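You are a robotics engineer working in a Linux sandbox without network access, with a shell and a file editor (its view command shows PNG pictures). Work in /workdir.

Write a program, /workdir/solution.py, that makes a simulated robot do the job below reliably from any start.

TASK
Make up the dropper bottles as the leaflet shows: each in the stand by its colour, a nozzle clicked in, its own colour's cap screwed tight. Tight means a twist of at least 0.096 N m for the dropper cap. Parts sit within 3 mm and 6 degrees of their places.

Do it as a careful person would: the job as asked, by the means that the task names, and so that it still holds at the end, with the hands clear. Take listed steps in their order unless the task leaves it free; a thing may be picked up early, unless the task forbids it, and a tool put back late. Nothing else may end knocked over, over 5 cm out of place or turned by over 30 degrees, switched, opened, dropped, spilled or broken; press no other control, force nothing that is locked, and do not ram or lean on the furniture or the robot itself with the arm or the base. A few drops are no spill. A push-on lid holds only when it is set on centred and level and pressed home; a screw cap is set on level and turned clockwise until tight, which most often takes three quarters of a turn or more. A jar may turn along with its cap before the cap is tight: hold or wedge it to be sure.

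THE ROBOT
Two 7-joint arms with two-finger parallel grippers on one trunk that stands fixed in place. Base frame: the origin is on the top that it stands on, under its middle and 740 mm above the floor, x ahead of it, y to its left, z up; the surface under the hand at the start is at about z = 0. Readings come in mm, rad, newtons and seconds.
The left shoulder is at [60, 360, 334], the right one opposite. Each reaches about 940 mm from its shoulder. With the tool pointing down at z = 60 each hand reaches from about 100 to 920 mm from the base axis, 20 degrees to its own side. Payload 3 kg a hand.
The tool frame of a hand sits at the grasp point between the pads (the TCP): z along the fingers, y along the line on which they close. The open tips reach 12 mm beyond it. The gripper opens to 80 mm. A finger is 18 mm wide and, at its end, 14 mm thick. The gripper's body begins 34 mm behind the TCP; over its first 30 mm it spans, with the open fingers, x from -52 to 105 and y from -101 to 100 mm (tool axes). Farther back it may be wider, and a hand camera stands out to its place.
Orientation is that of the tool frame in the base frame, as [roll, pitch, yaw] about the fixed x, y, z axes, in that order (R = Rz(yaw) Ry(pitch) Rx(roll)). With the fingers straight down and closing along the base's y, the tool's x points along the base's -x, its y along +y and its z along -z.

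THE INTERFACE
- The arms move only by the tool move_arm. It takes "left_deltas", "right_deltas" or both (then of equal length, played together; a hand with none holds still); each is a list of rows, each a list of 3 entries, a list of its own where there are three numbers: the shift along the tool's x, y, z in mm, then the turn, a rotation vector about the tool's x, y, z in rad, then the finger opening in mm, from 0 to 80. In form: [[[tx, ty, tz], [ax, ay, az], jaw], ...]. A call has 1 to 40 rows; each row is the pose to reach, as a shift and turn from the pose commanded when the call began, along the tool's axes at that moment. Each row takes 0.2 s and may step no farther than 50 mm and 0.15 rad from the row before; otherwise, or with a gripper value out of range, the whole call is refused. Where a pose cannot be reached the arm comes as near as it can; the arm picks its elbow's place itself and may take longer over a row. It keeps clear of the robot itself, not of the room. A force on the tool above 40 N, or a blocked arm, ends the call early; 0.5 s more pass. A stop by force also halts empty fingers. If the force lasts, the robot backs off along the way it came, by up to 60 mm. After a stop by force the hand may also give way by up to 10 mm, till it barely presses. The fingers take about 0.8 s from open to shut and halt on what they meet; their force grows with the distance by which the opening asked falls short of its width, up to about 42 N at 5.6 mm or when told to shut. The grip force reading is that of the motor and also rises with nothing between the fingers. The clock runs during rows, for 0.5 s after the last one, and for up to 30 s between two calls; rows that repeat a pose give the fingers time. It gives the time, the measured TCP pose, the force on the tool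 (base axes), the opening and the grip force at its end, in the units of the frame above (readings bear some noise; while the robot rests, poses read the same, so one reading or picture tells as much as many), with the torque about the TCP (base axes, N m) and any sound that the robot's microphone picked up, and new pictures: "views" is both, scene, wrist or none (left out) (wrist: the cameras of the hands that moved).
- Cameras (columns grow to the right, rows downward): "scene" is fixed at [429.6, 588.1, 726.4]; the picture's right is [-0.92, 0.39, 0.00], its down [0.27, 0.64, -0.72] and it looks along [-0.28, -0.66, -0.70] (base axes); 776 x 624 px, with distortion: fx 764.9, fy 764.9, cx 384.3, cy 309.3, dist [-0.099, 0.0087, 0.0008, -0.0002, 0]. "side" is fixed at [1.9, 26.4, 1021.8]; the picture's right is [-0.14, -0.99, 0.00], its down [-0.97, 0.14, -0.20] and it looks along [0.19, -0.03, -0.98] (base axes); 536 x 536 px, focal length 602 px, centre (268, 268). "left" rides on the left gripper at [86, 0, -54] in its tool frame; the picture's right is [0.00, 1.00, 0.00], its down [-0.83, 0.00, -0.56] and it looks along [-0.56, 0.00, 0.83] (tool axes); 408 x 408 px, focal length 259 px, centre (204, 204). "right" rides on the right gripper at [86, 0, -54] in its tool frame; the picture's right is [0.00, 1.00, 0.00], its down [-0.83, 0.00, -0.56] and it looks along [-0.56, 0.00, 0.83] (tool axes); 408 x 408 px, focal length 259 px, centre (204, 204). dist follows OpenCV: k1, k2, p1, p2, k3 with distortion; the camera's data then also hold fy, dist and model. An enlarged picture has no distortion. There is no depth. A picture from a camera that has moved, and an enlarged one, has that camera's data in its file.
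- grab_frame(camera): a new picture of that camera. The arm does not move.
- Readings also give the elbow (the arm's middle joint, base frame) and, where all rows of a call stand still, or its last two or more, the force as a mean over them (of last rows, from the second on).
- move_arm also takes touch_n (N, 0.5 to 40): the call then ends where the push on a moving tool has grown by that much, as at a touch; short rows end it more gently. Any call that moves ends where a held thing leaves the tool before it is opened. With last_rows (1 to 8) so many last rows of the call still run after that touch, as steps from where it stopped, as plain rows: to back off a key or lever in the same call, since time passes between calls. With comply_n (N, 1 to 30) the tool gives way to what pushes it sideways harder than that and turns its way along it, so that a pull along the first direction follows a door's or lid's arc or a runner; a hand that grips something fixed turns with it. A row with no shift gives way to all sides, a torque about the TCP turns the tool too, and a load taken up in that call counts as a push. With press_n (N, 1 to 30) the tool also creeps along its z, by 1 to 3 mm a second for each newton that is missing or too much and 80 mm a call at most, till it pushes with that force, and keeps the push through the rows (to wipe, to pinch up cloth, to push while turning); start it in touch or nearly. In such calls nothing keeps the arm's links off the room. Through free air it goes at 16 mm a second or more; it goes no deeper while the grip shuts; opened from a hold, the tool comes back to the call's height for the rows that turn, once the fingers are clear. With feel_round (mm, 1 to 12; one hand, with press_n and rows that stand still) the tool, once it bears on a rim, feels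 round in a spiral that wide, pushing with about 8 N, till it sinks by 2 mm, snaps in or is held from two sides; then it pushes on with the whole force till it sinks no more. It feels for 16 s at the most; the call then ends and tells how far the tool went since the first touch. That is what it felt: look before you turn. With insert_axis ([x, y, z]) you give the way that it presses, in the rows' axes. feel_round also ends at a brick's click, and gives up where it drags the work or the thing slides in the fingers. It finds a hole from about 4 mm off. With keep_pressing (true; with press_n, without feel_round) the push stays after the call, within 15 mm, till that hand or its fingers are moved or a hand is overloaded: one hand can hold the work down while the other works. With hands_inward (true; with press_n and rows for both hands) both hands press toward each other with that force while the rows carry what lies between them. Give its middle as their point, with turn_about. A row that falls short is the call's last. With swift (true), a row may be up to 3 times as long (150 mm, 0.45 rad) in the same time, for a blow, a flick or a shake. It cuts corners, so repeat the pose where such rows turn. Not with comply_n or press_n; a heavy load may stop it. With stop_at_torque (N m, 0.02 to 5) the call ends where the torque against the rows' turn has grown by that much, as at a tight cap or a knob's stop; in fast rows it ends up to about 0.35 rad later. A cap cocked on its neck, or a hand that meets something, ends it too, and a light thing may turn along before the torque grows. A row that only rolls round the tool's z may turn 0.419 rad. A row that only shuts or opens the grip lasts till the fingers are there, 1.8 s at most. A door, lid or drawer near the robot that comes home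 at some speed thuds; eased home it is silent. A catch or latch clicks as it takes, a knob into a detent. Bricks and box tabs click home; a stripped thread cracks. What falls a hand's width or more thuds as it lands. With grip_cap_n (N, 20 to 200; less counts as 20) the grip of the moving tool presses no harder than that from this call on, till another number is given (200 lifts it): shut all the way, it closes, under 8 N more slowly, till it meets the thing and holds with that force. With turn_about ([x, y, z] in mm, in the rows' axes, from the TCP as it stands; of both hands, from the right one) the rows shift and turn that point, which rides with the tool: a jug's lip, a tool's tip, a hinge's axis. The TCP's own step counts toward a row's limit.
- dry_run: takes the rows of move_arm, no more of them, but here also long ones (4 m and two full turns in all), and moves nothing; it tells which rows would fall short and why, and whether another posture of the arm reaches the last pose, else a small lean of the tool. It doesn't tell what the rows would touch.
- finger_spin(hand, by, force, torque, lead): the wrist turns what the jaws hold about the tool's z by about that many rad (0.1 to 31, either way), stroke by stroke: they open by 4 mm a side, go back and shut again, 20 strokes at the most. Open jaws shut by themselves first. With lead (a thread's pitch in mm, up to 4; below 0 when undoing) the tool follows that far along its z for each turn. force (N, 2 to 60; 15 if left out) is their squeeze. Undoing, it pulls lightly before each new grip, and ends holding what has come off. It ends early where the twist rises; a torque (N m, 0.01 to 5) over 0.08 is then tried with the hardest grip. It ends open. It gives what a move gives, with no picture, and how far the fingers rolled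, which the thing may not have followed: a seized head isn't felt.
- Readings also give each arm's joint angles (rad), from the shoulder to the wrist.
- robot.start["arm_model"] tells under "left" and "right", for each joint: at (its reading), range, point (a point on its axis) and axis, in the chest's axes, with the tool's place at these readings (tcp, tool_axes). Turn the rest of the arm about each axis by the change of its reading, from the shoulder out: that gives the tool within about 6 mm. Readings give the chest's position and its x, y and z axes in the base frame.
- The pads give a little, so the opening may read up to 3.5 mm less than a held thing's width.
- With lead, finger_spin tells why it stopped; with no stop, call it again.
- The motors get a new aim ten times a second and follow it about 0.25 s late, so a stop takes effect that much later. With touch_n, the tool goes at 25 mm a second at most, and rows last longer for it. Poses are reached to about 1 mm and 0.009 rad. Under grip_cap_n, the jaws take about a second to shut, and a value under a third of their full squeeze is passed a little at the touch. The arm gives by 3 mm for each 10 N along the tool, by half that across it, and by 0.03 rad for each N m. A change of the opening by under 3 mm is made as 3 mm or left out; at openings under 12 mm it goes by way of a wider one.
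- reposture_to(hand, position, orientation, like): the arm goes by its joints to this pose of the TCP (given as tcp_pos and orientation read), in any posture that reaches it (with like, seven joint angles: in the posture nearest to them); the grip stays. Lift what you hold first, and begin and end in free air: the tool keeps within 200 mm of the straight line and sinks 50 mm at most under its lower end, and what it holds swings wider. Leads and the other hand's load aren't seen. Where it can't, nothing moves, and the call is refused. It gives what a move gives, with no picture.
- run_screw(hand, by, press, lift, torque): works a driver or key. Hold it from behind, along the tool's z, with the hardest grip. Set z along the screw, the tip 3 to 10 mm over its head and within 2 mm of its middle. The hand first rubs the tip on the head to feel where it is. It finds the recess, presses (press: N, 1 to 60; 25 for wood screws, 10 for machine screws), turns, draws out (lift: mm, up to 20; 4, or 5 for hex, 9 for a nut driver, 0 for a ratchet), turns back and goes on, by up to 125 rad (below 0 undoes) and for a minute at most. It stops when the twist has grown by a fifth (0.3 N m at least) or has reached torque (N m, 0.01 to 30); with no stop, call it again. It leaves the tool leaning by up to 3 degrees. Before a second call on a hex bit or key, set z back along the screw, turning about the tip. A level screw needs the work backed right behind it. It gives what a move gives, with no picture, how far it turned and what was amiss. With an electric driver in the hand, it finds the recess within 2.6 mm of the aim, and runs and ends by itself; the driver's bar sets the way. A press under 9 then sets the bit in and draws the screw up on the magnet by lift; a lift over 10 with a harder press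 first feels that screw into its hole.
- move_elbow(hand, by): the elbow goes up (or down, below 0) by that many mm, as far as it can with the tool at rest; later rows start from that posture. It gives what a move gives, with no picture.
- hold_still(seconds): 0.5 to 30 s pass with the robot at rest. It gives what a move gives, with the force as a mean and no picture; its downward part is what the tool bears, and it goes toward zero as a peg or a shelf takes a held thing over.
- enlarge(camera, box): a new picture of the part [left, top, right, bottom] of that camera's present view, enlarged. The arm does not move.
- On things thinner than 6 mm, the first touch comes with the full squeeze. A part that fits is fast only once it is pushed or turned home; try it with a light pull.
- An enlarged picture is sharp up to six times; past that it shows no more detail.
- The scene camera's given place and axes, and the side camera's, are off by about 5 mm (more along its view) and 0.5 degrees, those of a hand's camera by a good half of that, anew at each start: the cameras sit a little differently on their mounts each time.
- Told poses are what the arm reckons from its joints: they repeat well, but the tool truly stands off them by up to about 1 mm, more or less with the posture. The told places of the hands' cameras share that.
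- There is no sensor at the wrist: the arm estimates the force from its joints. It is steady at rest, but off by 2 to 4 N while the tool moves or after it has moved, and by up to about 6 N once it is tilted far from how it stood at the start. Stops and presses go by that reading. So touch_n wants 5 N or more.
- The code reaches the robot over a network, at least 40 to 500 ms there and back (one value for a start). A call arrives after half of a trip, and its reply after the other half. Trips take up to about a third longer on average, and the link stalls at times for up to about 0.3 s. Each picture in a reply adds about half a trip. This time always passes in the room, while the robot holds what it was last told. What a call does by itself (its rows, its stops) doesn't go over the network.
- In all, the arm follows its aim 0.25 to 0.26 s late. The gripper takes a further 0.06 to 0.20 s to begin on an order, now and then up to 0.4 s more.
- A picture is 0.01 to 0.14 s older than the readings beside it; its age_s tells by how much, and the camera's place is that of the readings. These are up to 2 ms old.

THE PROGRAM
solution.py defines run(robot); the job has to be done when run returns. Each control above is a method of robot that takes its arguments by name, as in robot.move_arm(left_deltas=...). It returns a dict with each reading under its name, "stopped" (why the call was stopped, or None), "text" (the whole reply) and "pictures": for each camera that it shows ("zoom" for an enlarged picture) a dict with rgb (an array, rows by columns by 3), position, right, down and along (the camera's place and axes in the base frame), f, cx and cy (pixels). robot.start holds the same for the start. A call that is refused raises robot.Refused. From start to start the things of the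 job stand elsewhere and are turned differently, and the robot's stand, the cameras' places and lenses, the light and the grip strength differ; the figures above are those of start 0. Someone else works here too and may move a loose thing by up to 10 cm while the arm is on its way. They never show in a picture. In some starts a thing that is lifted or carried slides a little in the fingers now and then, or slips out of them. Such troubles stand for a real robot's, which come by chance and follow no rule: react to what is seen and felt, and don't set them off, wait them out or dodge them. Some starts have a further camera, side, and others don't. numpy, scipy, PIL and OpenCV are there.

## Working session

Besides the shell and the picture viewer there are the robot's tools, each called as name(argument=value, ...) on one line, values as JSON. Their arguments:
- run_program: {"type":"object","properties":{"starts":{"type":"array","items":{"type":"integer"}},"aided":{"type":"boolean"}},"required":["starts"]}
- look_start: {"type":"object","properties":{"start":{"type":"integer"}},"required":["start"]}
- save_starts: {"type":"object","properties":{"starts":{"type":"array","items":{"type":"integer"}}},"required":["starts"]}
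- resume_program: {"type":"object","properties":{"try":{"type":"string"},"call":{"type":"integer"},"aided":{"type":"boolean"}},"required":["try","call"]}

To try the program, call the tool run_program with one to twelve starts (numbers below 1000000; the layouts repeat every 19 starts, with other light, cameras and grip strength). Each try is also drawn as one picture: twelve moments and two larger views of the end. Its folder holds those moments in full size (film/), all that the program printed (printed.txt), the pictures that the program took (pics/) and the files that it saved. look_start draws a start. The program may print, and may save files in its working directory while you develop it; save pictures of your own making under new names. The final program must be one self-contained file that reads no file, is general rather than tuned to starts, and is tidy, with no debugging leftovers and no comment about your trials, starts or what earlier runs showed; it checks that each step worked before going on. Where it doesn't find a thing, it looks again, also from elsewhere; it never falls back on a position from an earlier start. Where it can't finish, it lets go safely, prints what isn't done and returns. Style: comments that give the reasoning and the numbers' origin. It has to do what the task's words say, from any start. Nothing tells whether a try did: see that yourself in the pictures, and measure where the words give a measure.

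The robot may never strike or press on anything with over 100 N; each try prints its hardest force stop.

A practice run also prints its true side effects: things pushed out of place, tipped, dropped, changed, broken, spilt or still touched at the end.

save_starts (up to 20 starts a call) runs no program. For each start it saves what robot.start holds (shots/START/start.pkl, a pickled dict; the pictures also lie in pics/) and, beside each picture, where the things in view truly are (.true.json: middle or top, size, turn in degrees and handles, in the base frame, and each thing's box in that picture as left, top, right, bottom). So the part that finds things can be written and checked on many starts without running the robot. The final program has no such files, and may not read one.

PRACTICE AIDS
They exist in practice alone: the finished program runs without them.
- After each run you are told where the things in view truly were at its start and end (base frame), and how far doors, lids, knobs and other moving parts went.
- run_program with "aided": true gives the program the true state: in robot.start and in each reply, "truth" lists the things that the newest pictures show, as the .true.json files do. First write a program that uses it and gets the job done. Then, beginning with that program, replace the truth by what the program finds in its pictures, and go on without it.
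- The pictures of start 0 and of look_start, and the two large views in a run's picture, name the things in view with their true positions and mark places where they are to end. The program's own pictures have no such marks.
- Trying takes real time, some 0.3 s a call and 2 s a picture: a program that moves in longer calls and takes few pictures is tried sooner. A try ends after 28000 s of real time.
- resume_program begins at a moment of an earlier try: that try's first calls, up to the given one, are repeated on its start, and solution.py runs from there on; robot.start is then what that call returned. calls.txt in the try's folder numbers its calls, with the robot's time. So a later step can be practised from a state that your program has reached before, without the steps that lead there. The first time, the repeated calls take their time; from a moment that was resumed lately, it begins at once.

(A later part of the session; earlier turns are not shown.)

```bash
cd /workdir && ls && wc -l src/*.py && cat src/p6*.py
```

```text
ba1.py
ba2.py
ba3.py
ba4.py
ba5.py
brief.py
build.py
cal1.pkl
cal3.pkl
cal5.pkl
core.py
dev
ed.py
exbase.py
fl.py
kin.py
layouts.py
meas.py
meas2.py
meas3.py
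meas3b.py
mkworlds.py
mont.py
pics
runs
shots
show.sh
show_starts.py
solution.py
src
src_bak_037
src_bak_038
start0
sv.py
t_bottle.py
t_cal.py
t_fall.py
t_find.py
t_ik.py
t_map.py
t_mock.py
t_plan.py
t_probe.py
t_why.py
v
    29 src/p0_head.py
    98 src/p1_geom.py
   111 src/p2_shapes.py
   312 src/p3_vision.py
   325 src/p4_arm.py
   296 src/p5_find.py
   270 src/p6_plan.py
   624 src/p7_job.py
  2065 total
# ---------------------------------------------------------------- planning

STANDOFF = 90.      # a straight approach along the fingers begins this far back
SKIM = 1.           # the fingertips stay this far over what a part lies on
LIFT = 40.          # enough to clear the stand, the holder and whatever lies beside the part
# A part is put in by a grasp from the top along its axis: the TCP's height in the part's frame, and the width there.
# The fingertips end 0.8 mm over the nozzle's flange, and 16 mm over the stand for a bottle. A cap's top edge is kept
# well within the pads, 1.5 mm behind the TCP: near their upper end, 8 mm behind it, the edge can catch on a pad.
TOP_GRASP = {'nozzle': (FLANGE_HEIGHT + TIP + 0.8, 2 * NOZZLE_RADIUS), 'cap': (CAP_HALF - 1.5, 2 * CAP_RADIUS),
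             'bottle': (50., 2 * BOTTLE_HALF)}
# A lying nozzle or cap is taken by its lower end, 1 mm under its origin, to leave the top to the other hand:
# how deep the fingers reach beside its axis, the width there, and the slants that keep the hands apart.
END_GRASP = {'nozzle': (6, 2 * PLUG_RADIUS, (0, -0.27)), 'cap': (12, 2 * CAP_RADIUS, (0, -0.25, -0.45))}
# How far over its seat a part hovers, so that it does not hide the seat, and where it is about to go in.
HOVER = {'bottle': 70., 'nozzle': 35., 'cap': 60.}
ENTRY = {'bottle': 27., 'nozzle': 13., 'cap': 17.}

# use: 'fit' if the part can be put in with this grasp, 'give' if it can be handed over, 'move' if only set down again.
# hold: the tool's pose in the part's frame. Costs have no unit; at 5 or so a thing is only just possible.
Grasp = namedtuple('Grasp', 'use hold width opening cost')
Way = namedtuple('Way', 'cost arm grasp joints')
DIRECT, ANY = ('fit', 'give'), ('fit', 'give', 'move')


def top_hold(kind, roll=0., pitch=0.):
    return shift(z=TOP_GRASP[kind][0]) @ turn(Z * roll) @ turn(Y * (np.pi + pitch))


def rolls(kind):
    return np.linspace(0, 2 * np.pi, 4 if kind == 'bottle' else 24, endpoint=False)


def pinch(part, height, skew, lean, aside=0.):
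    """A hold over that point of a part's axis, with the fingers across the axis but for the skew, and leaning.

    The TCP stays 4 mm short of the axis, and farther if the fingertips would come too near what the part lies on.
    """
    tool = shift(*carry(part.place, (0, 0, height))) @ turn(Z * (part.azimuth + skew))
    tool = tool @ shift(aside) @ turn(Y * (np.pi + lean))
    tips = tool[2, 3] + TIP * tool[2, 2] - FINGER_HALF * abs(tool[2, 0])
    level = max(part.lowest, 0) + (part.lowest > 3)         # a top other than the table's is less well known
    return inverse(part.place) @ tool @ shift(z=min((tips - level - SKIM) / abs(tool[2, 2]), -4))


def direct_grasps(part):
    """The grasps of a resting part that lead on to its seat: use, hold, width and cost."""
    kind, rise = part.kind, np.arcsin(np.clip(part.axis[2], -1, 1))
    if kind == 'bottle':
        # Nothing is pressed or turned, so the hand may slant as far as it clears the table beside an upright bottle:
        # 0.75 rad with the camera below, 1.25 with it above. These two take a lying bottle too.
        for roll, pitch in itertools.product(rolls(kind), np.arange(-3, 6) * 0.25):
            hold = top_hold(kind, roll, pitch)
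            yield 'fit', hold, 2 * BOTTLE_HALF, 2 * abs(pitch) + 2 * angle_between((part.place @ hold)[:3, 2], -Z)
        # The neck of an upright bottle can be taken from any side, with the fingers just over the shoulder.
        for roll, pitch in itertools.product(np.arange(18) * np.pi / 9, (0, 0.5, 0.8, 1.1, 1.3) if rise > 1.4 else ()):
            yield 'fit', shift(z=26 + 2 * (pitch > 0)) @ top_hold(kind, roll, pitch), 2 * NECK_RADIUS, 4 + 2 * pitch
    elif rise > 1.1:
        for roll in rolls(kind):
            yield 'fit', top_hold(kind, roll), TOP_GRASP[kind][1], 0
    elif rise < -1.1 and kind == 'cap':
        for roll in rolls(kind):
            yield 'give', turn(Y * np.pi) @ top_hold(kind, roll), 2 * CAP_RADIUS, 0
    elif not part.leans:
        depth, width, slants = END_GRASP[kind]
        for slant in slants:
            height = -1 - FINGER_HALF / np.cos(slant) - depth * abs(np.tan(slant))
            yield 'give', pinch(part, height, 0, slant - rise), width, 6 * abs(slant)


def moving_grasps(part):
    """To get a part out of a tight spot, it may be pinched across or lengthwise, or within 0.27 rad of that.

    A nozzle, and whatever stands upright, may be pinched from any side.
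    """
    if part.kind == 'bottle' and part.axis[2] > 0.9:
        return
    points = np.vstack([np.linspace(piece[:-48], piece[48:], 12).reshape(-1, 3)[::2] for piece in part.shape.pieces])
    skews = [skew for skew in np.arange(48) * np.pi / 24
             if part.kind == 'nozzle' or abs(part.axis[2]) > 0.9 or abs(np.sin(2 * skew)) < 0.52]
    leans = [sign * lean for lean in (0.1, 0.2, 0.3, 0.45, 0.6, 0.8) for sign in (-1, 1)] + [0]
    height = FLANGE_HEIGHT if part.kind == 'nozzle' else part.shape.middle[2]
    wall = 2 * (BOTTLE_HALF - PAINT_HALF) * (part.kind == 'bottle')
    for skew, lean, aside in itertools.product(skews, leans, (-5, 0, 5)):
        hold = pinch(part, height, skew, lean, aside)
        x, y, _ = carry(inverse(hold), points).T
        y = y[np.abs(x) < FINGER_HALF + 1.5]
        if len(y) and np.ptp(y) < 60:
            cost = 3 * abs(np.sin(skew)) + abs(np.sin(2 * skew)) + 2 * abs(lean) + abs(aside) / 8
            yield 'move', hold @ shift(y=y.min() + np.ptp(y) / 2), np.ptp(y) + wall, cost


def grasps(part, uses):
    """All grasps for these uses, whether or not there is room: with 6 mm of play a side, or with 3 if need be."""
    found = itertools.chain(direct_grasps(part), moving_grasps(part) if 'move' in uses else ())
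    return [Grasp(use, hold, width, width + play, cost + extra)
            for use, hold, width, cost in found if use in uses for play, extra in ((12, 0), (6, 1.5))]


def as_set_down(part, grasp):
    """A part that is held by its top is set down upright, any other as it rested."""
    return part.set_upright() if grasp.use == 'fit' else part


def hand_room(tools, openings, blocks):
    """Room round the fingers, which may skim the table, and round the rest of the hand.

    The robot's own guard halts a hand 6 to 30 mm from an arm's base, so the room there counts half.
    """
    fingers, hand = placed(tools, finger_points(openings)), placed(tools, HAND_POINTS)
    return (np.where(fingers[..., 2].min(1) > SKIM / 2, clearance(fingers, blocks + BASES), -1),
            np.min([clearance(hand, blocks), clearance(hand, BASES) / 2, hand[..., 2].min(1)], 0))


def arm_room(arm, joints, blocks):
    balls, radii = arm.chain.balls(joints)
    return np.minimum(clearance(balls, blocks, radii), (balls[..., 2] - radii).min(1))


def postures(arm, paths, openings, blocks):
    """For short paths of tool poses (path, pose): the joints at the last pose and a cost, infinite if it can't be done.

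    The fingers need 1.5 mm, since they go where things were measured closely; hand and arm need 4 mm.
    """
    paths = np.asarray(paths)
    openings = np.broadcast_to(openings, len(paths))
    joints, costs, strain = np.zeros((len(paths), 7)), np.zeros(len(paths)), np.zeros(len(paths))
    for tools in paths.swapaxes(0, 1):
        alive = np.isfinite(costs)
        if alive.any():
            fingers, hand = hand_room(tools[alive], openings[alive], blocks)
            tight = 6 * (1 - np.minimum(fingers, 6) / 6) + 4 * (1 - np.minimum(hand, 16) / 16)
            costs[alive] = np.where((fingers > 1.5) & (hand > 4), np.maximum(costs[alive], tight), np.inf)
    for step, tools in enumerate(paths.swapaxes(0, 1)):
        alive = np.isfinite(costs)
        if alive.any():
            joints[alive], reached = arm.chain.solve(tools[alive], joints[alive] if step else None)
            spare = np.minimum(joints - arm.chain.low, arm.chain.high - joints).min(1)[alive]
            strain[alive] = np.maximum(strain[alive], 5 * (1 - spare / 0.35))
            costs[alive] += np.where(reached & (spare > 0.08) & (arm_room(arm, joints[alive], blocks) > 4), 0, np.inf)
    return joints, costs + strain


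def approach_path(tool):
    return [tool, shift(z=LIFT) @ tool, tool @ shift(z=-20), tool @ shift(z=-50), tool @ shift(z=-STANDOFF)]


def ways_to_take(arm, part, options, blocks):
    """Those of the grasps that the arm has room for, each with its posture at the standoff."""
    if not options:
        return []
    joints, costs = postures(arm, [approach_path(part.place @ grasp.hold) for grasp in options],
                             [grasp.opening for grasp in options], blocks)
    return [Way(cost + grasp.cost + 0.2 * np.abs(posture - arm.home).max(), arm, grasp, posture)
            for grasp, posture, cost in zip(options, joints, costs) if np.isfinite(cost)]


def way_to_seat(arm, kind, hold, seat, blocks):
    """The best turn of a part about its seat's axis: the cost, the turn and the posture in which it hovers."""
    turns = np.array([turn(Z * roll) for roll in rolls(kind)])
    paths = [[tool, tool @ shift(z=-60), shift(z=ENTRY[kind]) @ tool, shift(z=HOVER[kind]) @ tool]
             for tool in seat @ turns @ hold]
    joints, costs = postures(arm, paths, TOP_GRASP[kind][1] + 14, blocks)
    # A cap is to be turned a long way clockwise. Otherwise the less the last joint moves the better.
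    costs += 0.1 * (arm.chain.roll_left(joints)[0] if kind == 'cap' else np.abs(joints[:, 6] - arm.joints[6]))
    return min(zip(costs, turns, joints), key=first)


def free_roll(arm, blocks):
    """How far the open hand can roll back and forth about its z, within the last joint's range and clear of things."""
    spans = []
    for sign, spare in zip((-1, 1), arm.chain.roll_left(arm.joints)):
        angles = np.arange(0, max(spare - 0.3, 0.01), 0.1)
        fingers, hand = hand_room([arm.tool @ turn(Z * sign * angle) for angle in angles], [44] * len(angles), blocks)
        spans.append(angles[max(np.cumprod((fingers > 1.5) & (hand > 6)).sum() - 1, 0)])
    return spans


def meeting(giver, taker, near, blocks):
    """Where to hand the giver's load over: both postures and the taker's hold.

    The hands lean toward each other by the same angle. Low is best, since a part that slips then does not roll far.
    """
    part, hold = giver.load
    behind = -hold[:3, 2]
    rise = np.pi / 2 - angle_between(behind, Z) / 2
    end_on = behind[2] < -0.9
    side = np.arctan2(*hold[1::-1, 0] if end_on else behind[1::-1])     # this side of the part is turned up
    # Crossed fingers straighten a nozzle both ways; thicker parts leave room only for parallel ones.
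    crossings = (np.pi / 2, -np.pi / 2) if part.kind == 'nozzle' or end_on else (0,)
    places = np.array([aimed(spot, heading(taker.side * np.pi / 2 + skew, rise), Z) @ turn(-Z * side)
                       for spot in corners((270, 330, 390), np.arange(-280, 281, 70), (110, 160, 230, 320))
                       for skew in (-0.5, 0, 0.5)])
    tools = places @ hold
    giving, costs = postures(giver, np.stack([tools @ shift(z=-60), tools], 1), giver.opening + 10, blocks + [taker.base])
    costs += places[:, 2, 3] / 25 + sum(np.linalg.norm(places[:, :2, 3] - spot[:2], axis=1) for spot in near) / 150
    best = np.argsort(costs)[:80]
    options = []
    for grasp in (top_hold(part.kind, side + crossing) for crossing in crossings):
        tools = places[best] @ grasp
        taking, more = postures(taker, np.stack([tools, tools @ shift(z=-STANDOFF)], 1), TOP_GRASP[part.kind][1] + 12,
                                blocks + [giver.base])
        more += tools[:, 0, 0] < -0.5       # a camera that faces the robot has no pale leaflet behind the part
        options += zip(costs[best] + more, giving[best], taking, itertools.repeat(grasp))
    cost, *found = min(options, key=first)
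    if not np.isfinite(cost):
        raise Trouble(f'there is no room to hand the {part} over')
    return found


def ways_to_put(arm, part, hold, opening, blocks):
    """Free places for a part as it now rests, roomy and near ones first: its pose there, and the posture over it."""
    spots = corners(np.arange(220, 461, 40), np.arange(-360, 361, 40), [10])
    low, high = (clearance(spots[:, None] + (0, 0, z), blocks, enough=150.) for z in (0, 60))
    costs = np.maximum(70 - low, 0) / 8 + (150 - high) / 20 + np.linalg.norm(spots - part.middle, axis=1) / 150
    level = shift(-part.middle[0], -part.middle[1], -part.lowest) @ part.place
    level = shift(z=max(SKIM - placed([level @ hold], finger_points(opening))[..., 2].min(), 0)) @ level
    for spot in spots[low > 45][np.argsort(costs[low > 45])][:20]:
        places = [shift(*spot[:2]) @ turn(Z * angle) @ level for angle in np.arange(8) * np.pi / 4]
        paths = [np.roll(approach_path(place @ hold), -2, 0) for place in places]      # ends over the place
        joints, strain = postures(arm, paths, opening, blocks)
        yield from ((places[k], joints[k]) for k in np.argsort(strain) if strain[k] < 4)


def leg(arm, start, end, upright):
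    """Postures and tool poses on the way by the joints, in steps that fit a row. upright: an axis to keep vertical."""
    count = int((np.abs(end - start) / ([0.055] * 4 + [0.13] * 3)).sum()) + 2
    joints = np.linspace(start, end, count)
    tools = arm.chain.forward(joints)[0]
    if upright is not None:
        for tool in tools:
            tool[:3, :3] = turn(np.cross(tool[:3, :3] @ upright, Z))[:3, :3] @ tool[:3, :3]
    return joints, tools


def route(arm, goal, blocks):
    """The lowest way to a posture that keeps 25 mm of room, or near its ends as much as those have.

    Gives its legs, and whether the load is to be kept upright on them.
    """
    ends = np.array([arm.joints, goal])
    tools = arm.chain.forward(ends)[0]
    load, upright = np.zeros((1, 3)), None
    if arm.load:
        part, hold = arm.load
        load = carry(inverse(hold), np.vstack(part.shape.pieces)[::5])
        if part.kind == 'bottle' and min((tool @ inverse(hold))[2, 2] for tool in tools) > 0.95:
            upright = inverse(hold)[:3, 2]      # an open bottle is carried level
    options = []
    for arch, height in itertools.product((0, 0.25, 0.5, None), (0, 130, 180, 250, 340)):
        raised, reached = arm.chain.solve([shift(z=max(height - tool[2, 3], 0)) @ tool for tool in tools], ends)
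        used = reached & (height > tools[:, 2, 3] + 10)
        if height and not used.any():
            continue
        # Between the raised ends the way may arch, with the shoulder leaning back, or lead by the home posture.
        middle = np.where(used[:, None], raised, ends).mean(0)
        vias = [arm.home] if arch is None else [middle - arch * np.eye(7)[1]] if arch else []
        stops = [ends[0], *raised[:1][used[:1]], *vias, *raised[1:][used[1:]], goal]
        legs = [leg(arm, start, end, upright) for start, end in zip(stops, stops[1:])]
        joints, poses = (np.concatenate(column) for column in zip(*legs))
        points = placed(poses, np.vstack([finger_points(arm.opening)[0], HAND_POINTS, load]))
        room = np.min([clearance(points, blocks + BASES), points[..., 2].min(1), arm_room(arm, joints, blocks)], 0)
        gone = np.r_[0, np.cumsum(np.linalg.norm(np.diff(points, axis=0), axis=2).max(1))]
        slack = (room - np.minimum(25, np.minimum(room[0] + gone / 8, room[-1] + (gone[-1] - gone) / 8) - 3)).min()
        if slack >= 0:
            return legs, upright is not None
        if room.min() > min(room[0], room[-1], 8) - 1:
            options.append((slack, legs))
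    if not options:
        raise Changed(f'there is no free way for the {arm.name} arm')
    return max(options, key=first)[1], upright is not None
```

```bash
cd /workdir && cat src/p7*.py
```

```text
# ---------------------------------------------------------------- the job

GRIP = 20.          # N: the least that can be asked; it holds every part, and does not squash the thin cap
FIRM_GRIP = 32.     # N: lets the pads give a cap well over the twist at which they stop
THREAD_PITCH = 3.
CAP_CLEAR = 36.     # an opening that leaves 5 mm on each side of a cap
TOUCH = 10.         # N: well over the 2 to 4 N by which the force reading drifts
GIVE = 0.3          # mm by which the arm gives for each N along the tool
TWIST = 0.3         # N m: three times what counts as tight, and clear of the torque reading's noise
# Poses for looking over the table (x, y on the arm's own side, z, tilt); the second pair if the first is not enough.
LOOKOUTS = (((350, 360, 400, 0.55), (350, 80, 400, 0.42)), ((450, 240, 400, 0.65), (270, -30, 340, 0.4)))


def has_slid(before, now):
    """A held part is measured to 3 mm along the camera's view and to 0.04 rad; more than that is a slide."""
    distance, angle = apart(before, now)
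    return distance > 4.2 or angle > 0.09


class Job:
    def __init__(self, robot):
        readings = dict(robot.start, whole=robot.start['pictures'])
        self.arms = [Arm(robot, name, readings) for name in ('left', 'right')]
        self.table = Table()
        self.failures = []      # tool poses at which a grasp has failed
        self.pending = set()    # the colours whose next part may be on its seat, but is not known to be home

    # ------------------------------------------------------------ getting about

    def other(self, arm):
        return self.arms[arm is self.arms[0]]

    def idle(self, arm):
        """The other arm's blocks while it waits at home."""
        return self.other(arm).blocks(self.other(arm).home)

    def travel(self, arm, goal):
        if np.abs(goal - arm.joints).max() < 0.05:
            return
        other = self.other(arm)
        blocks = self.table.blocks() + other.blocks(other.joints) + (other.held.blocks() if other.load else [])
        legs, level = route(arm, goal, blocks)
        for joints, tools in legs:
            try:
                arm.follow(tools) if level else arm.repose(joints)
            except Stopped:     # something unseen is there: go back, and keep away from now on
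                self.table.bumps.append(post(arm.tool, 5, -5, 5))
                arm.follow(tools[np.abs(joints - arm.joints).sum(1).argmin()::-1])
                raise

    def park(self, arm):
        self.travel(arm, arm.home)

    def clear(self):
        """From any state: both hands empty and at home."""
        for arm in self.arms:
            arm.load = arm.load if arm.opening > 3 else None
            arm.withdraw()
        for arm in sorted(self.arms, key=lambda arm: bool(arm.load)):
            if arm.load:
                self.put_down(arm)
            if self.table.leaflet is None and arm.tool[2, 3] < 390:     # nothing is known yet: straight up, over all
                arm.move(shift(-20, 0, 400 - arm.tool[2, 3]) @ arm.tool)
            self.park(arm)

    # ------------------------------------------------------------ looking

    def survey(self):
        views = []
        for lookouts in LOOKOUTS:
            for arm in self.arms:
                for x, y, z, tilt in lookouts:
                    self.travel(arm, arm.chain.solve([pointing_down(x, arm.side * y, z, tilt)])[0][0])
                    if arm.mount is MOUNT:
                        arm.calibrate()
                    arm.grip(80)
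                    views.append(arm.panorama())
                self.park(arm)
            try:
                self.table.read(views)
            except Trouble:
                if lookouts is LOOKOUTS[-1]:
                    raise
                continue
            for colour in sorted(self.pending):
                self.resume(colour)
            if not self.table.missing():
                return
        self.table.search(views)

    def measure_fixtures(self, arm, part):
        """Where the fingers will pass close by the stand or the holder, the survey is not exact enough."""
        for thing in self.table.fixtures:
            if thing.blocks()[0].distance(part.middle) < 40:
                blocks = blocks_of(self.table.things(thing))
                view = arm.look(part.middle, 70)
                thing.place, _ = fit([view], thing.shape, thing.place, (3, 3, 0, 0, 0, 0.02), 5, blocks)

    def measure_resting(self, part, views, radius=8):
        """Fit a resting part to the views of an approach. The newest has to show it, since it may have been moved."""
        blocks = blocks_of(self.table.things(part))
        found = refit(views, part, blocks)
        match = score(views[-1:], found, blocks)
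        if len(views) == 1:     # from close by, it may turn out to rest in another way
            better, other = identify(views, part.kind, part.colour, part.middle, self.table.things(part), radius)
            if better > match + 0.08:
                match, found = better, other
        if match < MATCH - 0.1:
            raise Trouble(f'the {part} is no longer where it was')
        turned = part.kind == 'cap' and found.axis @ part.axis < 0     # its outline is the same both ways round
        part.place, part.leans = found.place @ turn(Y * np.pi * turned), found.leans
        if part.kind == 'cap':
            part.place = right_way_round(views, part)

    def measure_held(self, holder, views):
        """Fit the holder's load. The pads fix it along their y, but it may have slid or swung between them."""
        part, axes = holder.held, holder.tool[:3, :3]
        blocks = finger_blocks(holder.tool, holder.opening)
        best = 0, None
        for x, z, swing in [(0, 0, 0), *itertools.product((0, -4, 4), (0, -5, 5), (0, -0.2, 0.2))]:
            start = holder.tool @ shift(x, 0, z) @ turn(Y * swing) @ inverse(holder.load[1])
            place, match = fit(views, part.shape, start, (3, 1, 3, 0.02, 0.1, 0.02), 3, blocks, axes)
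            best = max(best, (match, place), key=first)
            if match > 0.7 and not has_slid(part.place, place):
                break
        if best[0] < 0.4:
            raise Trouble(f'the {part} is not to be seen in the {holder.name} hand')
        return best[1]

    def check_hold(self, arm, planned):
        """Measure the arm's hold of its load. A part that has slid is not safe to put in; it is to be taken anew."""
        part, view = arm.load[0], arm.look(arm.held.middle, arm.held.shape.radius + 8)
        place, taken = self.measure_held(arm, [view]), arm.tool @ inverse(planned)
        if has_slid(taken, place):
            arm.load = part, inverse(place) @ arm.tool
            raise Changed(f'the {part} has slid in the {arm.name} hand')
        # One view tells depth poorly. It was taken to 0.3 mm, and if it has crept since, then downward.
        spread = (0.2, 0.5, 2, 0.005, 0.006, 0.005) if planned[2, 2] < -0.9 else (1, 0.5, 1, 0.005, 0.01, 0.005)
        place, _ = fit([view], part.shape, taken, spread, 3, finger_blocks(arm.tool, arm.opening), arm.tool[:3, :3])
        return inverse(place) @ arm.tool

    def measure_seat(self, arm, kind, colour):
        """Where a part has to go: by the stand for a bottle, else by the bottle's neck or its nozzle."""
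        seat, stand = self.table.seat(kind, colour), self.table.stand
        if kind == 'bottle':
            views = [arm.look(stand.middle, 125), arm.look(seat[:3, 3] + (0, 0, STAND_HEIGHT), 50)]
            place, blocks = stand.place, blocks_of(self.table.things(stand) + [arm.held])
            for reach in (7, 3):
                place, match = fit(views, STAND, place, FLAT, reach, blocks)
            if match < 0.4:
                raise Trouble('the stand is no longer where it was')
            stand.place = place
            return self.table.seat(kind, colour)
        below = STEPS[STEPS.index(kind) - 1]
        place = self.look_at_seat(arm, below, colour, self.table.seat(below, colour), 3, 0)
        if place is None:
            raise Trouble(f'the {colour} {below} is no longer in its place')
        return shift(*place[:2, 3] - seat[:2, 3]) @ seat

    def look_at_seat(self, arm, kind, colour, seat, aside, over, cocked=False):
        """The pose of a part that may be so far beside and over its seat; None if it does not show there.

        A part that has fallen on the neck may sit there cocked by about 0.3 rad; that has to match better.
        """
        shape = NECK if kind == 'bottle' else SHAPES[kind]
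        blocks = blocks_of(self.table.things(colour) + ([arm.held] if arm.load else []))
        if kind == 'nozzle':
            blocks.append(post(seat, NECK_RADIUS, -20, 0))
        view = arm.look(carry(seat, shape.middle + Z * over / 2), shape.radius + 8 + over / 2)
        starts = [(shift(z=z) @ seat, 0) for z in range(0, over + 1, 4)]
        if cocked:
            mouth = shift(*seat[:2, 3], MOUTH)
            starts += [(mouth @ turn(0.27 * heading(angle)) @ shift(z=z) @ inverse(mouth) @ seat, 0.1)
                       for angle in np.arange(8) * np.pi / 4 for z in (5, 10)]
        best = 0, None
        for start, tilt in starts:
            place, match = fit([view], shape, start, (aside, aside, over, tilt, tilt, 0), 3, blocks)
            best = max(best, (match - tilt, place), key=first)
        return best[1] if best[0] > 0.42 else None

    def look_at_cap(self, arm, colour):
        """The pose of the cap between the open fingers; None unless it stands upright and clear of both pads."""
        upright, gap = arm.tool @ inverse(top_hold('cap')), arm.opening / 2 - CAP_RADIUS
        view = arm.look(upright[:3, 3], CAP.radius + 14)
        blocks = blocks_of(self.table.things(colour)) + finger_blocks(arm.tool, arm.opening)
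        best = 0, None
        for z, y in itertools.product((0, -4, 4), (0, -gap, gap)):      # it may hang on a pad and tip the bottle
            start = upright @ shift(0, y, z) @ turn(-X * y / 100)
            place, match = fit([view], CAP, start, (3, 3, 3, 0.02, 0.02, 0), 3, blocks)
            best = max(best, (match, place), key=first)
            if best[0] > 0.7 and y == gap:
                break
        match, place = best
        x, y, _ = carry(inverse(arm.tool) @ place, (0, 0, TOP_GRASP['cap'][0]))
        return place if match > 0.5 and abs(y) < gap - 1.8 and abs(x) < 5 else None

    # ------------------------------------------------------------ choosing what to do

    def ways(self, part, uses, table):
        """The ways in which either arm can take a part, cheapest first. What has failed costs more, twice is out."""
        options, found = sorted(grasps(part, uses), key=lambda grasp: grasp.cost), []
        for start in range(0, len(options), 300):
            if len(found) > 30 and found[30].cost < options[start].cost:
                break
            for arm in self.arms:
                for way in ways_to_take(arm, part, options[start:start + 300], table.blocks(part) + self.idle(arm)):
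                    gaps = (apart(part.place @ way.grasp.hold, tool) for tool in self.failures)
                    failed = sum(far < 10 and angle < 0.3 for far, angle in gaps)
                    if failed < 2:
                        found.append(way._replace(cost=way.cost + 3 * failed))
            found.sort(key=first)
        return found

    def seating(self, arm, kind, hold, colour):
        blocks = self.table.filled(kind).blocks(colour) + self.idle(arm)
        return way_to_seat(arm, kind, hold, self.table.seat(kind, colour), blocks)

    def direct(self, part, table):
        """The best way to put a part in without setting it down between: cost, way and colour; or None."""
        best = np.inf, None, None
        ways = self.ways(part, DIRECT, table)
        for colour in self.table.takers(part):
            for way in ways:
                if way.cost + 1 > best[0]:
                    break
                fitter, hold = ((way.arm, way.grasp.hold) if way.grasp.use == 'fit' else
                                (self.other(way.arm), top_hold(part.kind)))
                best = min(best, (way.cost + self.seating(fitter, part.kind, hold, colour)[0], way, colour), key=first)
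        return best if best[0] < np.inf else None

    def advance(self):
        """Do the next thing. Parts in tight spots are moved out first, before more is built up beside them."""
        table = self.table
        kind = STEPS[min(table.stage.values())]
        for part in table.parts:
            if not self.direct(part, table.filled(part.kind)) and (self.relocate(part) or self.unseat(part)):
                return
        due = [part for part in table.parts if part.kind == kind]
        if not due:
            raise Trouble(f'no loose {kind} is to be seen')
        plans = [(*plan, part) for part in due if (plan := self.direct(part, table))]
        if plans:
            _, way, colour, part = min(plans, key=first)
            self.take(part, way)
            self.put_in(way.arm if way.grasp.use == 'fit' else self.hand_over(way.arm, colour), colour)
            return
        if not any(self.make_room(part) for part in due):
            self.failures.clear()
            raise Trouble(f'there is no way to take the {due[0]}')

    def make_room(self, part):
        """Move a loose part away that hinders the best grasp of this one. False if there is none to move."""
        bare = copy.copy(self.table)
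        bare.parts = []
        plan = self.direct(part, bare)
        for way in [plan[1]] if plan else self.ways(part, ANY, bare)[:1]:
            needed = hand_blocks(part.place @ way.grasp.hold, way.grasp.opening)
            for other in self.table.parts:
                if other is not part and not ways_to_take(way.arm, part, [way.grasp], other.blocks()):
                    if self.relocate(other, needed):
                        return True
        return False

    def unseat(self, part):
        """Take open bottles out of the stand again if they bar the way to a fallen part. False if none do."""
        table, emptied = self.table, copy.copy(self.table)
        colours = [colour for colour in COLOURS if table.stage[colour] == 1]
        for chosen in (chosen for count in range(4) for chosen in itertools.combinations(colours, count)):
            emptied.stage = table.stage | dict.fromkeys(chosen, 0)
            if ways := self.ways(part, ANY, emptied):
                break
        else:
            return False
        for colour in chosen:
            bottle, table.stage[colour] = Thing('bottle', table.seat('bottle', colour), colour), 0
            table.parts.append(bottle)
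            if not self.relocate(bottle, hand_blocks(part.place @ ways[0].grasp.hold, ways[0].grasp.opening)):
                table.parts.remove(bottle)
                table.stage[colour] = 1
                return False
        return bool(chosen)

    # ------------------------------------------------------------ handling parts
< truncated lines 284-325 >
...opening + 10)

    def lower(self, arm, goal):
        """Lower the load until it touches, to 3 mm under the goal if the fingers can. Gives the height left."""
        depth = np.clip(placed([goal], finger_points(arm.opening))[..., 2].min() - SKIM, 0, 3)
        stopped = arm.play(arm.line(shift(z=-depth) @ goal, 4), touch_n=8)['stopped']
        arm.rest()
        if not stopped:     # take the push out, or the hand would sink once it opens
            arm.play([shift(z=max(arm.tool[2, 3] - goal[2, 3] + depth, 0)) @ arm.tool])
        return arm.tool[2, 3] - goal[2, 3]

    def is_handy(self, part, table):
        """Whether a part can be put in with ease from where it rests, or be set upright if it is a lying bottle."""
        if part.kind == 'bottle' and part.axis[2] < 0.9:
            return any(way.cost < 8 for way in self.ways(part, ['fit'], table))
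        plan = self.direct(part, table)
        return plan and plan[0] < (9 if part.kind == 'bottle' else 6)

    def good_places(self, arm, load, opening, others, needed):
        """Handy places for a load, each with the posture over it.

        They are clear of the other loose parts, and of the blocks that mark room needed for something else.
        """
        part, hold = load
        later = self.table.filled(part.kind)
        later.parts = others
        places = ways_to_put(arm, part, hold, opening, later.blocks() + self.idle(arm) + list(needed))
        for place, joints in itertools.islice(places, 48):
            if self.is_handy(part.at(place).laid_flat() if part.leans else part.at(place), later):
                yield place, joints

    def relocate(self, part, needed=()):
        """Move a part to a good place. False if there is no way to."""
        others = [other for other in self.table.parts if other is not part]
        for uses in (['fit'], ['move']) if part.kind == 'bottle' else [ANY]:    # a bottle is best set upright at once
            ways = self.ways(part, uses, self.table)
            for way in sorted((way for arm in self.arms for way in [w for w in ways if w.arm is arm][:17:8]), key=first):
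                load = as_set_down(part, way.grasp), way.grasp.hold
                if any(self.good_places(way.arm, load, way.grasp.opening, others, needed)):
                    self.take(part, way)
                    self.put_down(way.arm, needed)
                    return True
        return False

    def put_down(self, arm, needed=()):
        """Set the load down, and look where it has come to rest."""
        part, hold = arm.load
        self.park(self.other(arm))
        good = self.good_places(arm, arm.load, arm.opening + 12, self.table.parts, needed)
        free = ways_to_put(arm, part, hold, arm.opening + 12, self.table.blocks() + self.idle(arm))
        for place, joints in itertools.chain(itertools.islice(good, 12), itertools.islice(free, 24)):
            with contextlib.suppress(Changed):      # no way leads there
                self.travel(arm, joints)
                break
        else:       # it is set down on whatever is under it
            place = shift(z=-arm.held.lowest) @ arm.held.place
        place = shift(z=max(self.lower(arm, place @ hold), 0)) @ place
        self.release(arm)
        arm.exit = arm.tool @ shift(z=-STANDOFF)
        arm.withdraw()
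        part = part.at(place)
        self.table.parts.append(part)
        self.measure_resting(part, [arm.look(part.middle, part.shape.radius + 30)], 25)

    def hand_over(self, giver, colour):
        """The other hand takes the load by its top, again with three looks on the way in. Gives that hand."""
        taker, part = self.other(giver), giver.load[0]
        near = giver.tool[:3, 3], self.table.seat(part.kind, colour)[:3, 3]
        giving, taking, hold = meeting(giver, taker, near, self.table.blocks())
        width, views = TOP_GRASP[part.kind][1], []
        self.travel(giver, giving)
        taker.grip(width + 12)
        self.travel(taker, taking)
        taker.exit = taker.tool
        for back in (STANDOFF, 45, 16):
            taker.move(giver.held.place @ hold @ shift(z=-back), 20, touch_n=TOUCH)
            views.append(taker.look(giver.held.middle, part.shape.radius + 5 + back / 10))
            giver.load = part, inverse(self.measure_held(giver, views)) @ giver.tool
        taker.settle(giver.held.place @ hold @ shift(z=-10), touch_n=TOUCH)
        taker.settle(giver.held.place @ hold, touch_n=TOUCH)
        self.close(taker, part, width)
        taker.load = giver.held.set_upright(), hold
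        self.release(giver)
        for arm in (taker, giver):
            arm.exit = arm.tool @ shift(z=-60)
        taker.withdraw()
        giver.withdraw()
        self.park(giver)
        return taker

    # ------------------------------------------------------------ putting parts in

    def put_in(self, arm, colour):
        part, planned = arm.load
        kind = part.kind
        self.pending.add(colour)
        cost, spin, joints = self.seating(arm, kind, planned, colour)
        if not np.isfinite(cost):
            raise Trouble(f'the {arm.name} arm cannot bring the {part} to its seat')
        self.travel(arm, joints)
        for _ in range(3):
            seat = self.measure_seat(arm, kind, colour)
            arm.load = part, self.check_hold(arm, planned)
            goal = seat @ spin @ arm.load[1]
            arm.exit = shift(z=HOVER[kind]) @ goal
            arm.settle(shift(z=ENTRY[kind]) @ goal, touch_n=TOUCH)
            if kind == 'nozzle':    # pressed askew, it would be forced out of the fingers
                self.check_hold(arm, planned)
                entered = self.press(arm)
            else:                   # a cap comes to rest on its thread, 8 mm over its seat
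                entered = self.insert(arm, shift(z=8 * (kind == 'cap')) @ goal)
            if entered:
                self.release(arm)
                self.finish(arm, kind, colour, seat)
                return
            arm.withdraw()
        raise Trouble(f'the {part} does not go in')

    def insert(self, arm, goal):
        """Lower a bottle or a cap, on past the push by which the lead-in centres it. False if it has not entered.

        A cap has 0.6 mm of play round the nozzle's flange, which is about what the arm errs by. If it stays there,
        5 mm high, it is lifted and tried a little aside; dragged across, it would only tip the bottle.
        """
        for angle in np.arange(6) * 0.8 * np.pi:
            left, aim = np.inf, shift(*0.9 * heading(angle) * (angle > 0)) @ goal
            arm.move(shift(z=arm.tool[2, 3] - goal[2, 3] + 3 * (angle > 0)) @ aim)
            for _ in range(4):
                before, left = left, self.lower(arm, aim)
                if left < 3.5:
                    return True
                if left > before - 1:
                    break
        return False

    def press(self, arm):
        """Push a nozzle down in steps of 2 mm, with the fingertips on its flange. False if it has not entered.

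        It snaps in from 3 mm over its seat. On the neck's rim it stays over 5 mm, where the lead-in takes 20 N at most.
        """
        idle, arm.sounds = arm.force[2], ''
        for _ in range(30):
            stopped = arm.play([shift(z=-2) @ arm.tool])['stopped']
            arm.rest()
            push, height = arm.force[2] - idle, arm.tool[2, 3] - TIP - FLANGE_HEIGHT - MOUTH
            home = 'snap' in arm.sounds or height < 1
            if stopped or push > (20 if home else 23 if height > 5 else 45):
                break
        arm.play([shift(z=GIVE * max(push, 0)) @ arm.tool])
        return home or height <= 5

    def screw(self, arm, colour, seat):
        """Screw a cap on, stroke by stroke. Gives its pose once it is tight, all the way down and clear of the pads."""
        blocks = self.table.blocks(colour) + self.idle(arm)
        tight, peels, turned, lowest = False, 0, 0., np.inf
        for _ in range(30):
            arm.grip(CAP_CLEAR)
            place = self.look_at_cap(arm, colour)
            if place is None:
                if peels == 6:
                    raise Trouble(f'the {colour} cap does not stand free between the fingers')
                tight, peels = False, peels + 1
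                self.peel(arm, peels, blocks)
                continue
            height = place[2, 3] - seat[2, 3]
            if tight and height < 1.2:
                return place
            if height < lowest - 0.8:
                turned, lowest = 0., height
            elif turned > 4 * np.pi:    # a thread takes within one turn
                break
            back = free_roll(arm, blocks)[0]
            across = (arm.tool @ turn(-Z * back))[:3, 0]
            arm.roll(-back)
            arm.settle(aimed(place[:3, 3] + Z * TOP_GRASP['cap'][0], -Z, across), touch_n=TOUCH)
            self.close(arm, 'cap', 2 * CAP_RADIUS)
            span = free_roll(arm, blocks)[1]
            # The height is good to half a mm, which is 1 rad of the thread.
            tight, turned = self.twist(arm, span, 2 * np.pi * height / THREAD_PITCH - 1), turned + span
        arm.grip(CAP_CLEAR)
        raise Trouble(f'the {colour} cap does not go down on its thread')

    def twist(self, arm, span, free):
        """Turn the cap by span at most, slowly after the free angle. True if the twist stops it twice at one angle.

        The square pocket keeps the bottle from turning; pressing down keeps the stand from turning.
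        A stop takes effect a quarter of a second late, and a single one may be a jerk of the joints.
        """
        start, centre, stop, done, firm, tight = arm.joints[6], arm.tool[:2, 3], -1., 0., False, False
        for _ in range(16):
            stride, end = (0.2, min(free, span)) if done < min(free, span) - 0.2 else (0.03, span)
            count = min(int((end - done) / stride), 37)
            if count < 1:
                break
            if stride < 0.2 and not firm and done > free - 0.2:
                arm.grip(0, FIRM_GRIP)
                firm = True
            rolls = np.r_[0, 0, 0, np.arange(1, count + 1) * stride]
            stopped = arm.step([turn(Z * roll) for roll in rolls], stop_at_torque=TWIST,
                               press_n=16 if firm else 8)['stopped']
            before, done = done, arm.chain.sense * (arm.joints[6] - start)
            if stopped and 'torque grew' in stopped:
                tight, stop = done - stop < 0.12, done
                if tight:
                    break
            elif stopped or done - before < rolls[-1] / 2:
                break
        # Take the push out, and set the bottle upright again: the hand gives way a little at each stop.
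        arm.play([shift(*centre - arm.tool[:2, 3], GIVE * max(arm.force[2], 0)) @ arm.tool])
        return tight

    def peel(self, arm, attempt, blocks):
        """Free a pad on which the cap has caught: press the bottle into its pocket and shear sideways.

        The bottle tips by 7 mm before it bears on the pocket; the rest of the way builds up 15 to 25 N.
        A quarter turn of the open fingers then sets it upright again.
        """
        tool, slide = arm.tool, (17 if attempt < 3 else 21) * (-1) ** attempt
        way = np.vstack([np.linspace(start, end, count + 1)[1:] for start, end, count in (
            ((0, 0, 0), (0, 0, 8), 3), ((0, 0, 8), (slide, 0, 8), 10), ((slide, 0, 8), (0, 0, 0), 5))])
        if arm.step([shift(*point) for point in way])['stopped']:
            arm.move(tool, 4)
        back = min(free_roll(arm, blocks)[0], np.pi / 2)
        arm.roll(-back)
        arm.roll(back)

    def finish(self, arm, kind, colour, seat):
        """With the open hand round a part on its seat: finish the step, draw back and see that the part is home."""
        if kind == 'cap':
            seat = shift(*self.screw(arm, colour, seat)[:2, 3] - seat[:2, 3]) @ seat
        arm.withdraw()
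        place = self.look_at_seat(arm, kind, colour, seat, 1.5 if kind == 'bottle' else 0.7, 4)
        # One view tells the height to 1.7 mm; a nozzle that has not clicked in stands over 3 mm high.
        if place is None or place[2, 3] - seat[2, 3] > 2.6:
            raise Trouble(f'the {colour} {kind} is not home')
        self.table.stage[colour] += 1
        self.pending.remove(colour)

    def resume(self, colour):
        """After trouble, a part that is not on the table may be on its seat: look, and finish it there."""
        kind = STEPS[self.table.stage[colour]]
        tint = None if kind == 'nozzle' else colour
        if (kind, tint) not in self.table.missing():
            self.pending.remove(colour)
            return
        hold, (_, width), seat = top_hold(kind), TOP_GRASP[kind], self.table.seat(kind, colour)
        cost, spin, joints, arm = min(((*self.seating(arm, kind, hold, colour), arm) for arm in self.arms), key=first)
        if not np.isfinite(cost):
            raise Trouble(f'neither arm reaches the seat of the {colour} {kind}')
        arm.grip(width + 14)
        self.travel(arm, joints)
        place = self.look_at_seat(arm, kind, colour, seat, 2, 16, kind != 'bottle')
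        if place is not None and angle_between(place[:3, 2], Z) > 0.12:     # cocked: it has to come off again
            self.table.parts.append(Thing(kind, place, tint, leans=True))
        elif place is not None:
            seat, arm.exit = shift(*place[:2, 3] - seat[:2, 3]) @ seat, arm.tool
            if kind != 'bottle':
                arm.settle(shift(z=place[2, 3] - seat[2, 3]) @ seat @ spin @ hold, touch_n=TOUCH)
            if kind == 'nozzle':
                self.close(arm, kind, width)
                self.press(arm)
                self.release(arm)
            self.finish(arm, kind, colour, seat)
        self.park(arm)

    def work(self):
        self.clear()
        self.survey()
        changes = 0
        for _ in range(24):     # nine parts, some of them moved first
            if not self.table.wanted():
                return
            try:
                self.advance()
            except Changed as change:
                changes += 1
                if changes > 4:
                    raise
                print(f'{change}; planning anew')
                self.clear()
        raise Trouble('the work does not get on')


def run(robot):
    job = Job(robot)
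    attempts = Counter()        # by the number of parts that are left
    while job.table.wanted() and attempts[len(job.table.wanted())] < 8:
        attempts[len(job.table.wanted())] += 1
        try:
            job.work()
        except Trouble as trouble:
            print(f'{trouble}; looking again')
    for _ in range(3):
        try:
            job.clear()
            break
        except Trouble as trouble:
            print(trouble)
    left = [f'{colour} {kind}' for colour in COLOURS for kind in STEPS[job.table.stage[colour]:]]
    print('Not done: ' + ', '.join(left) if left else 'All three bottles are made up.')
```

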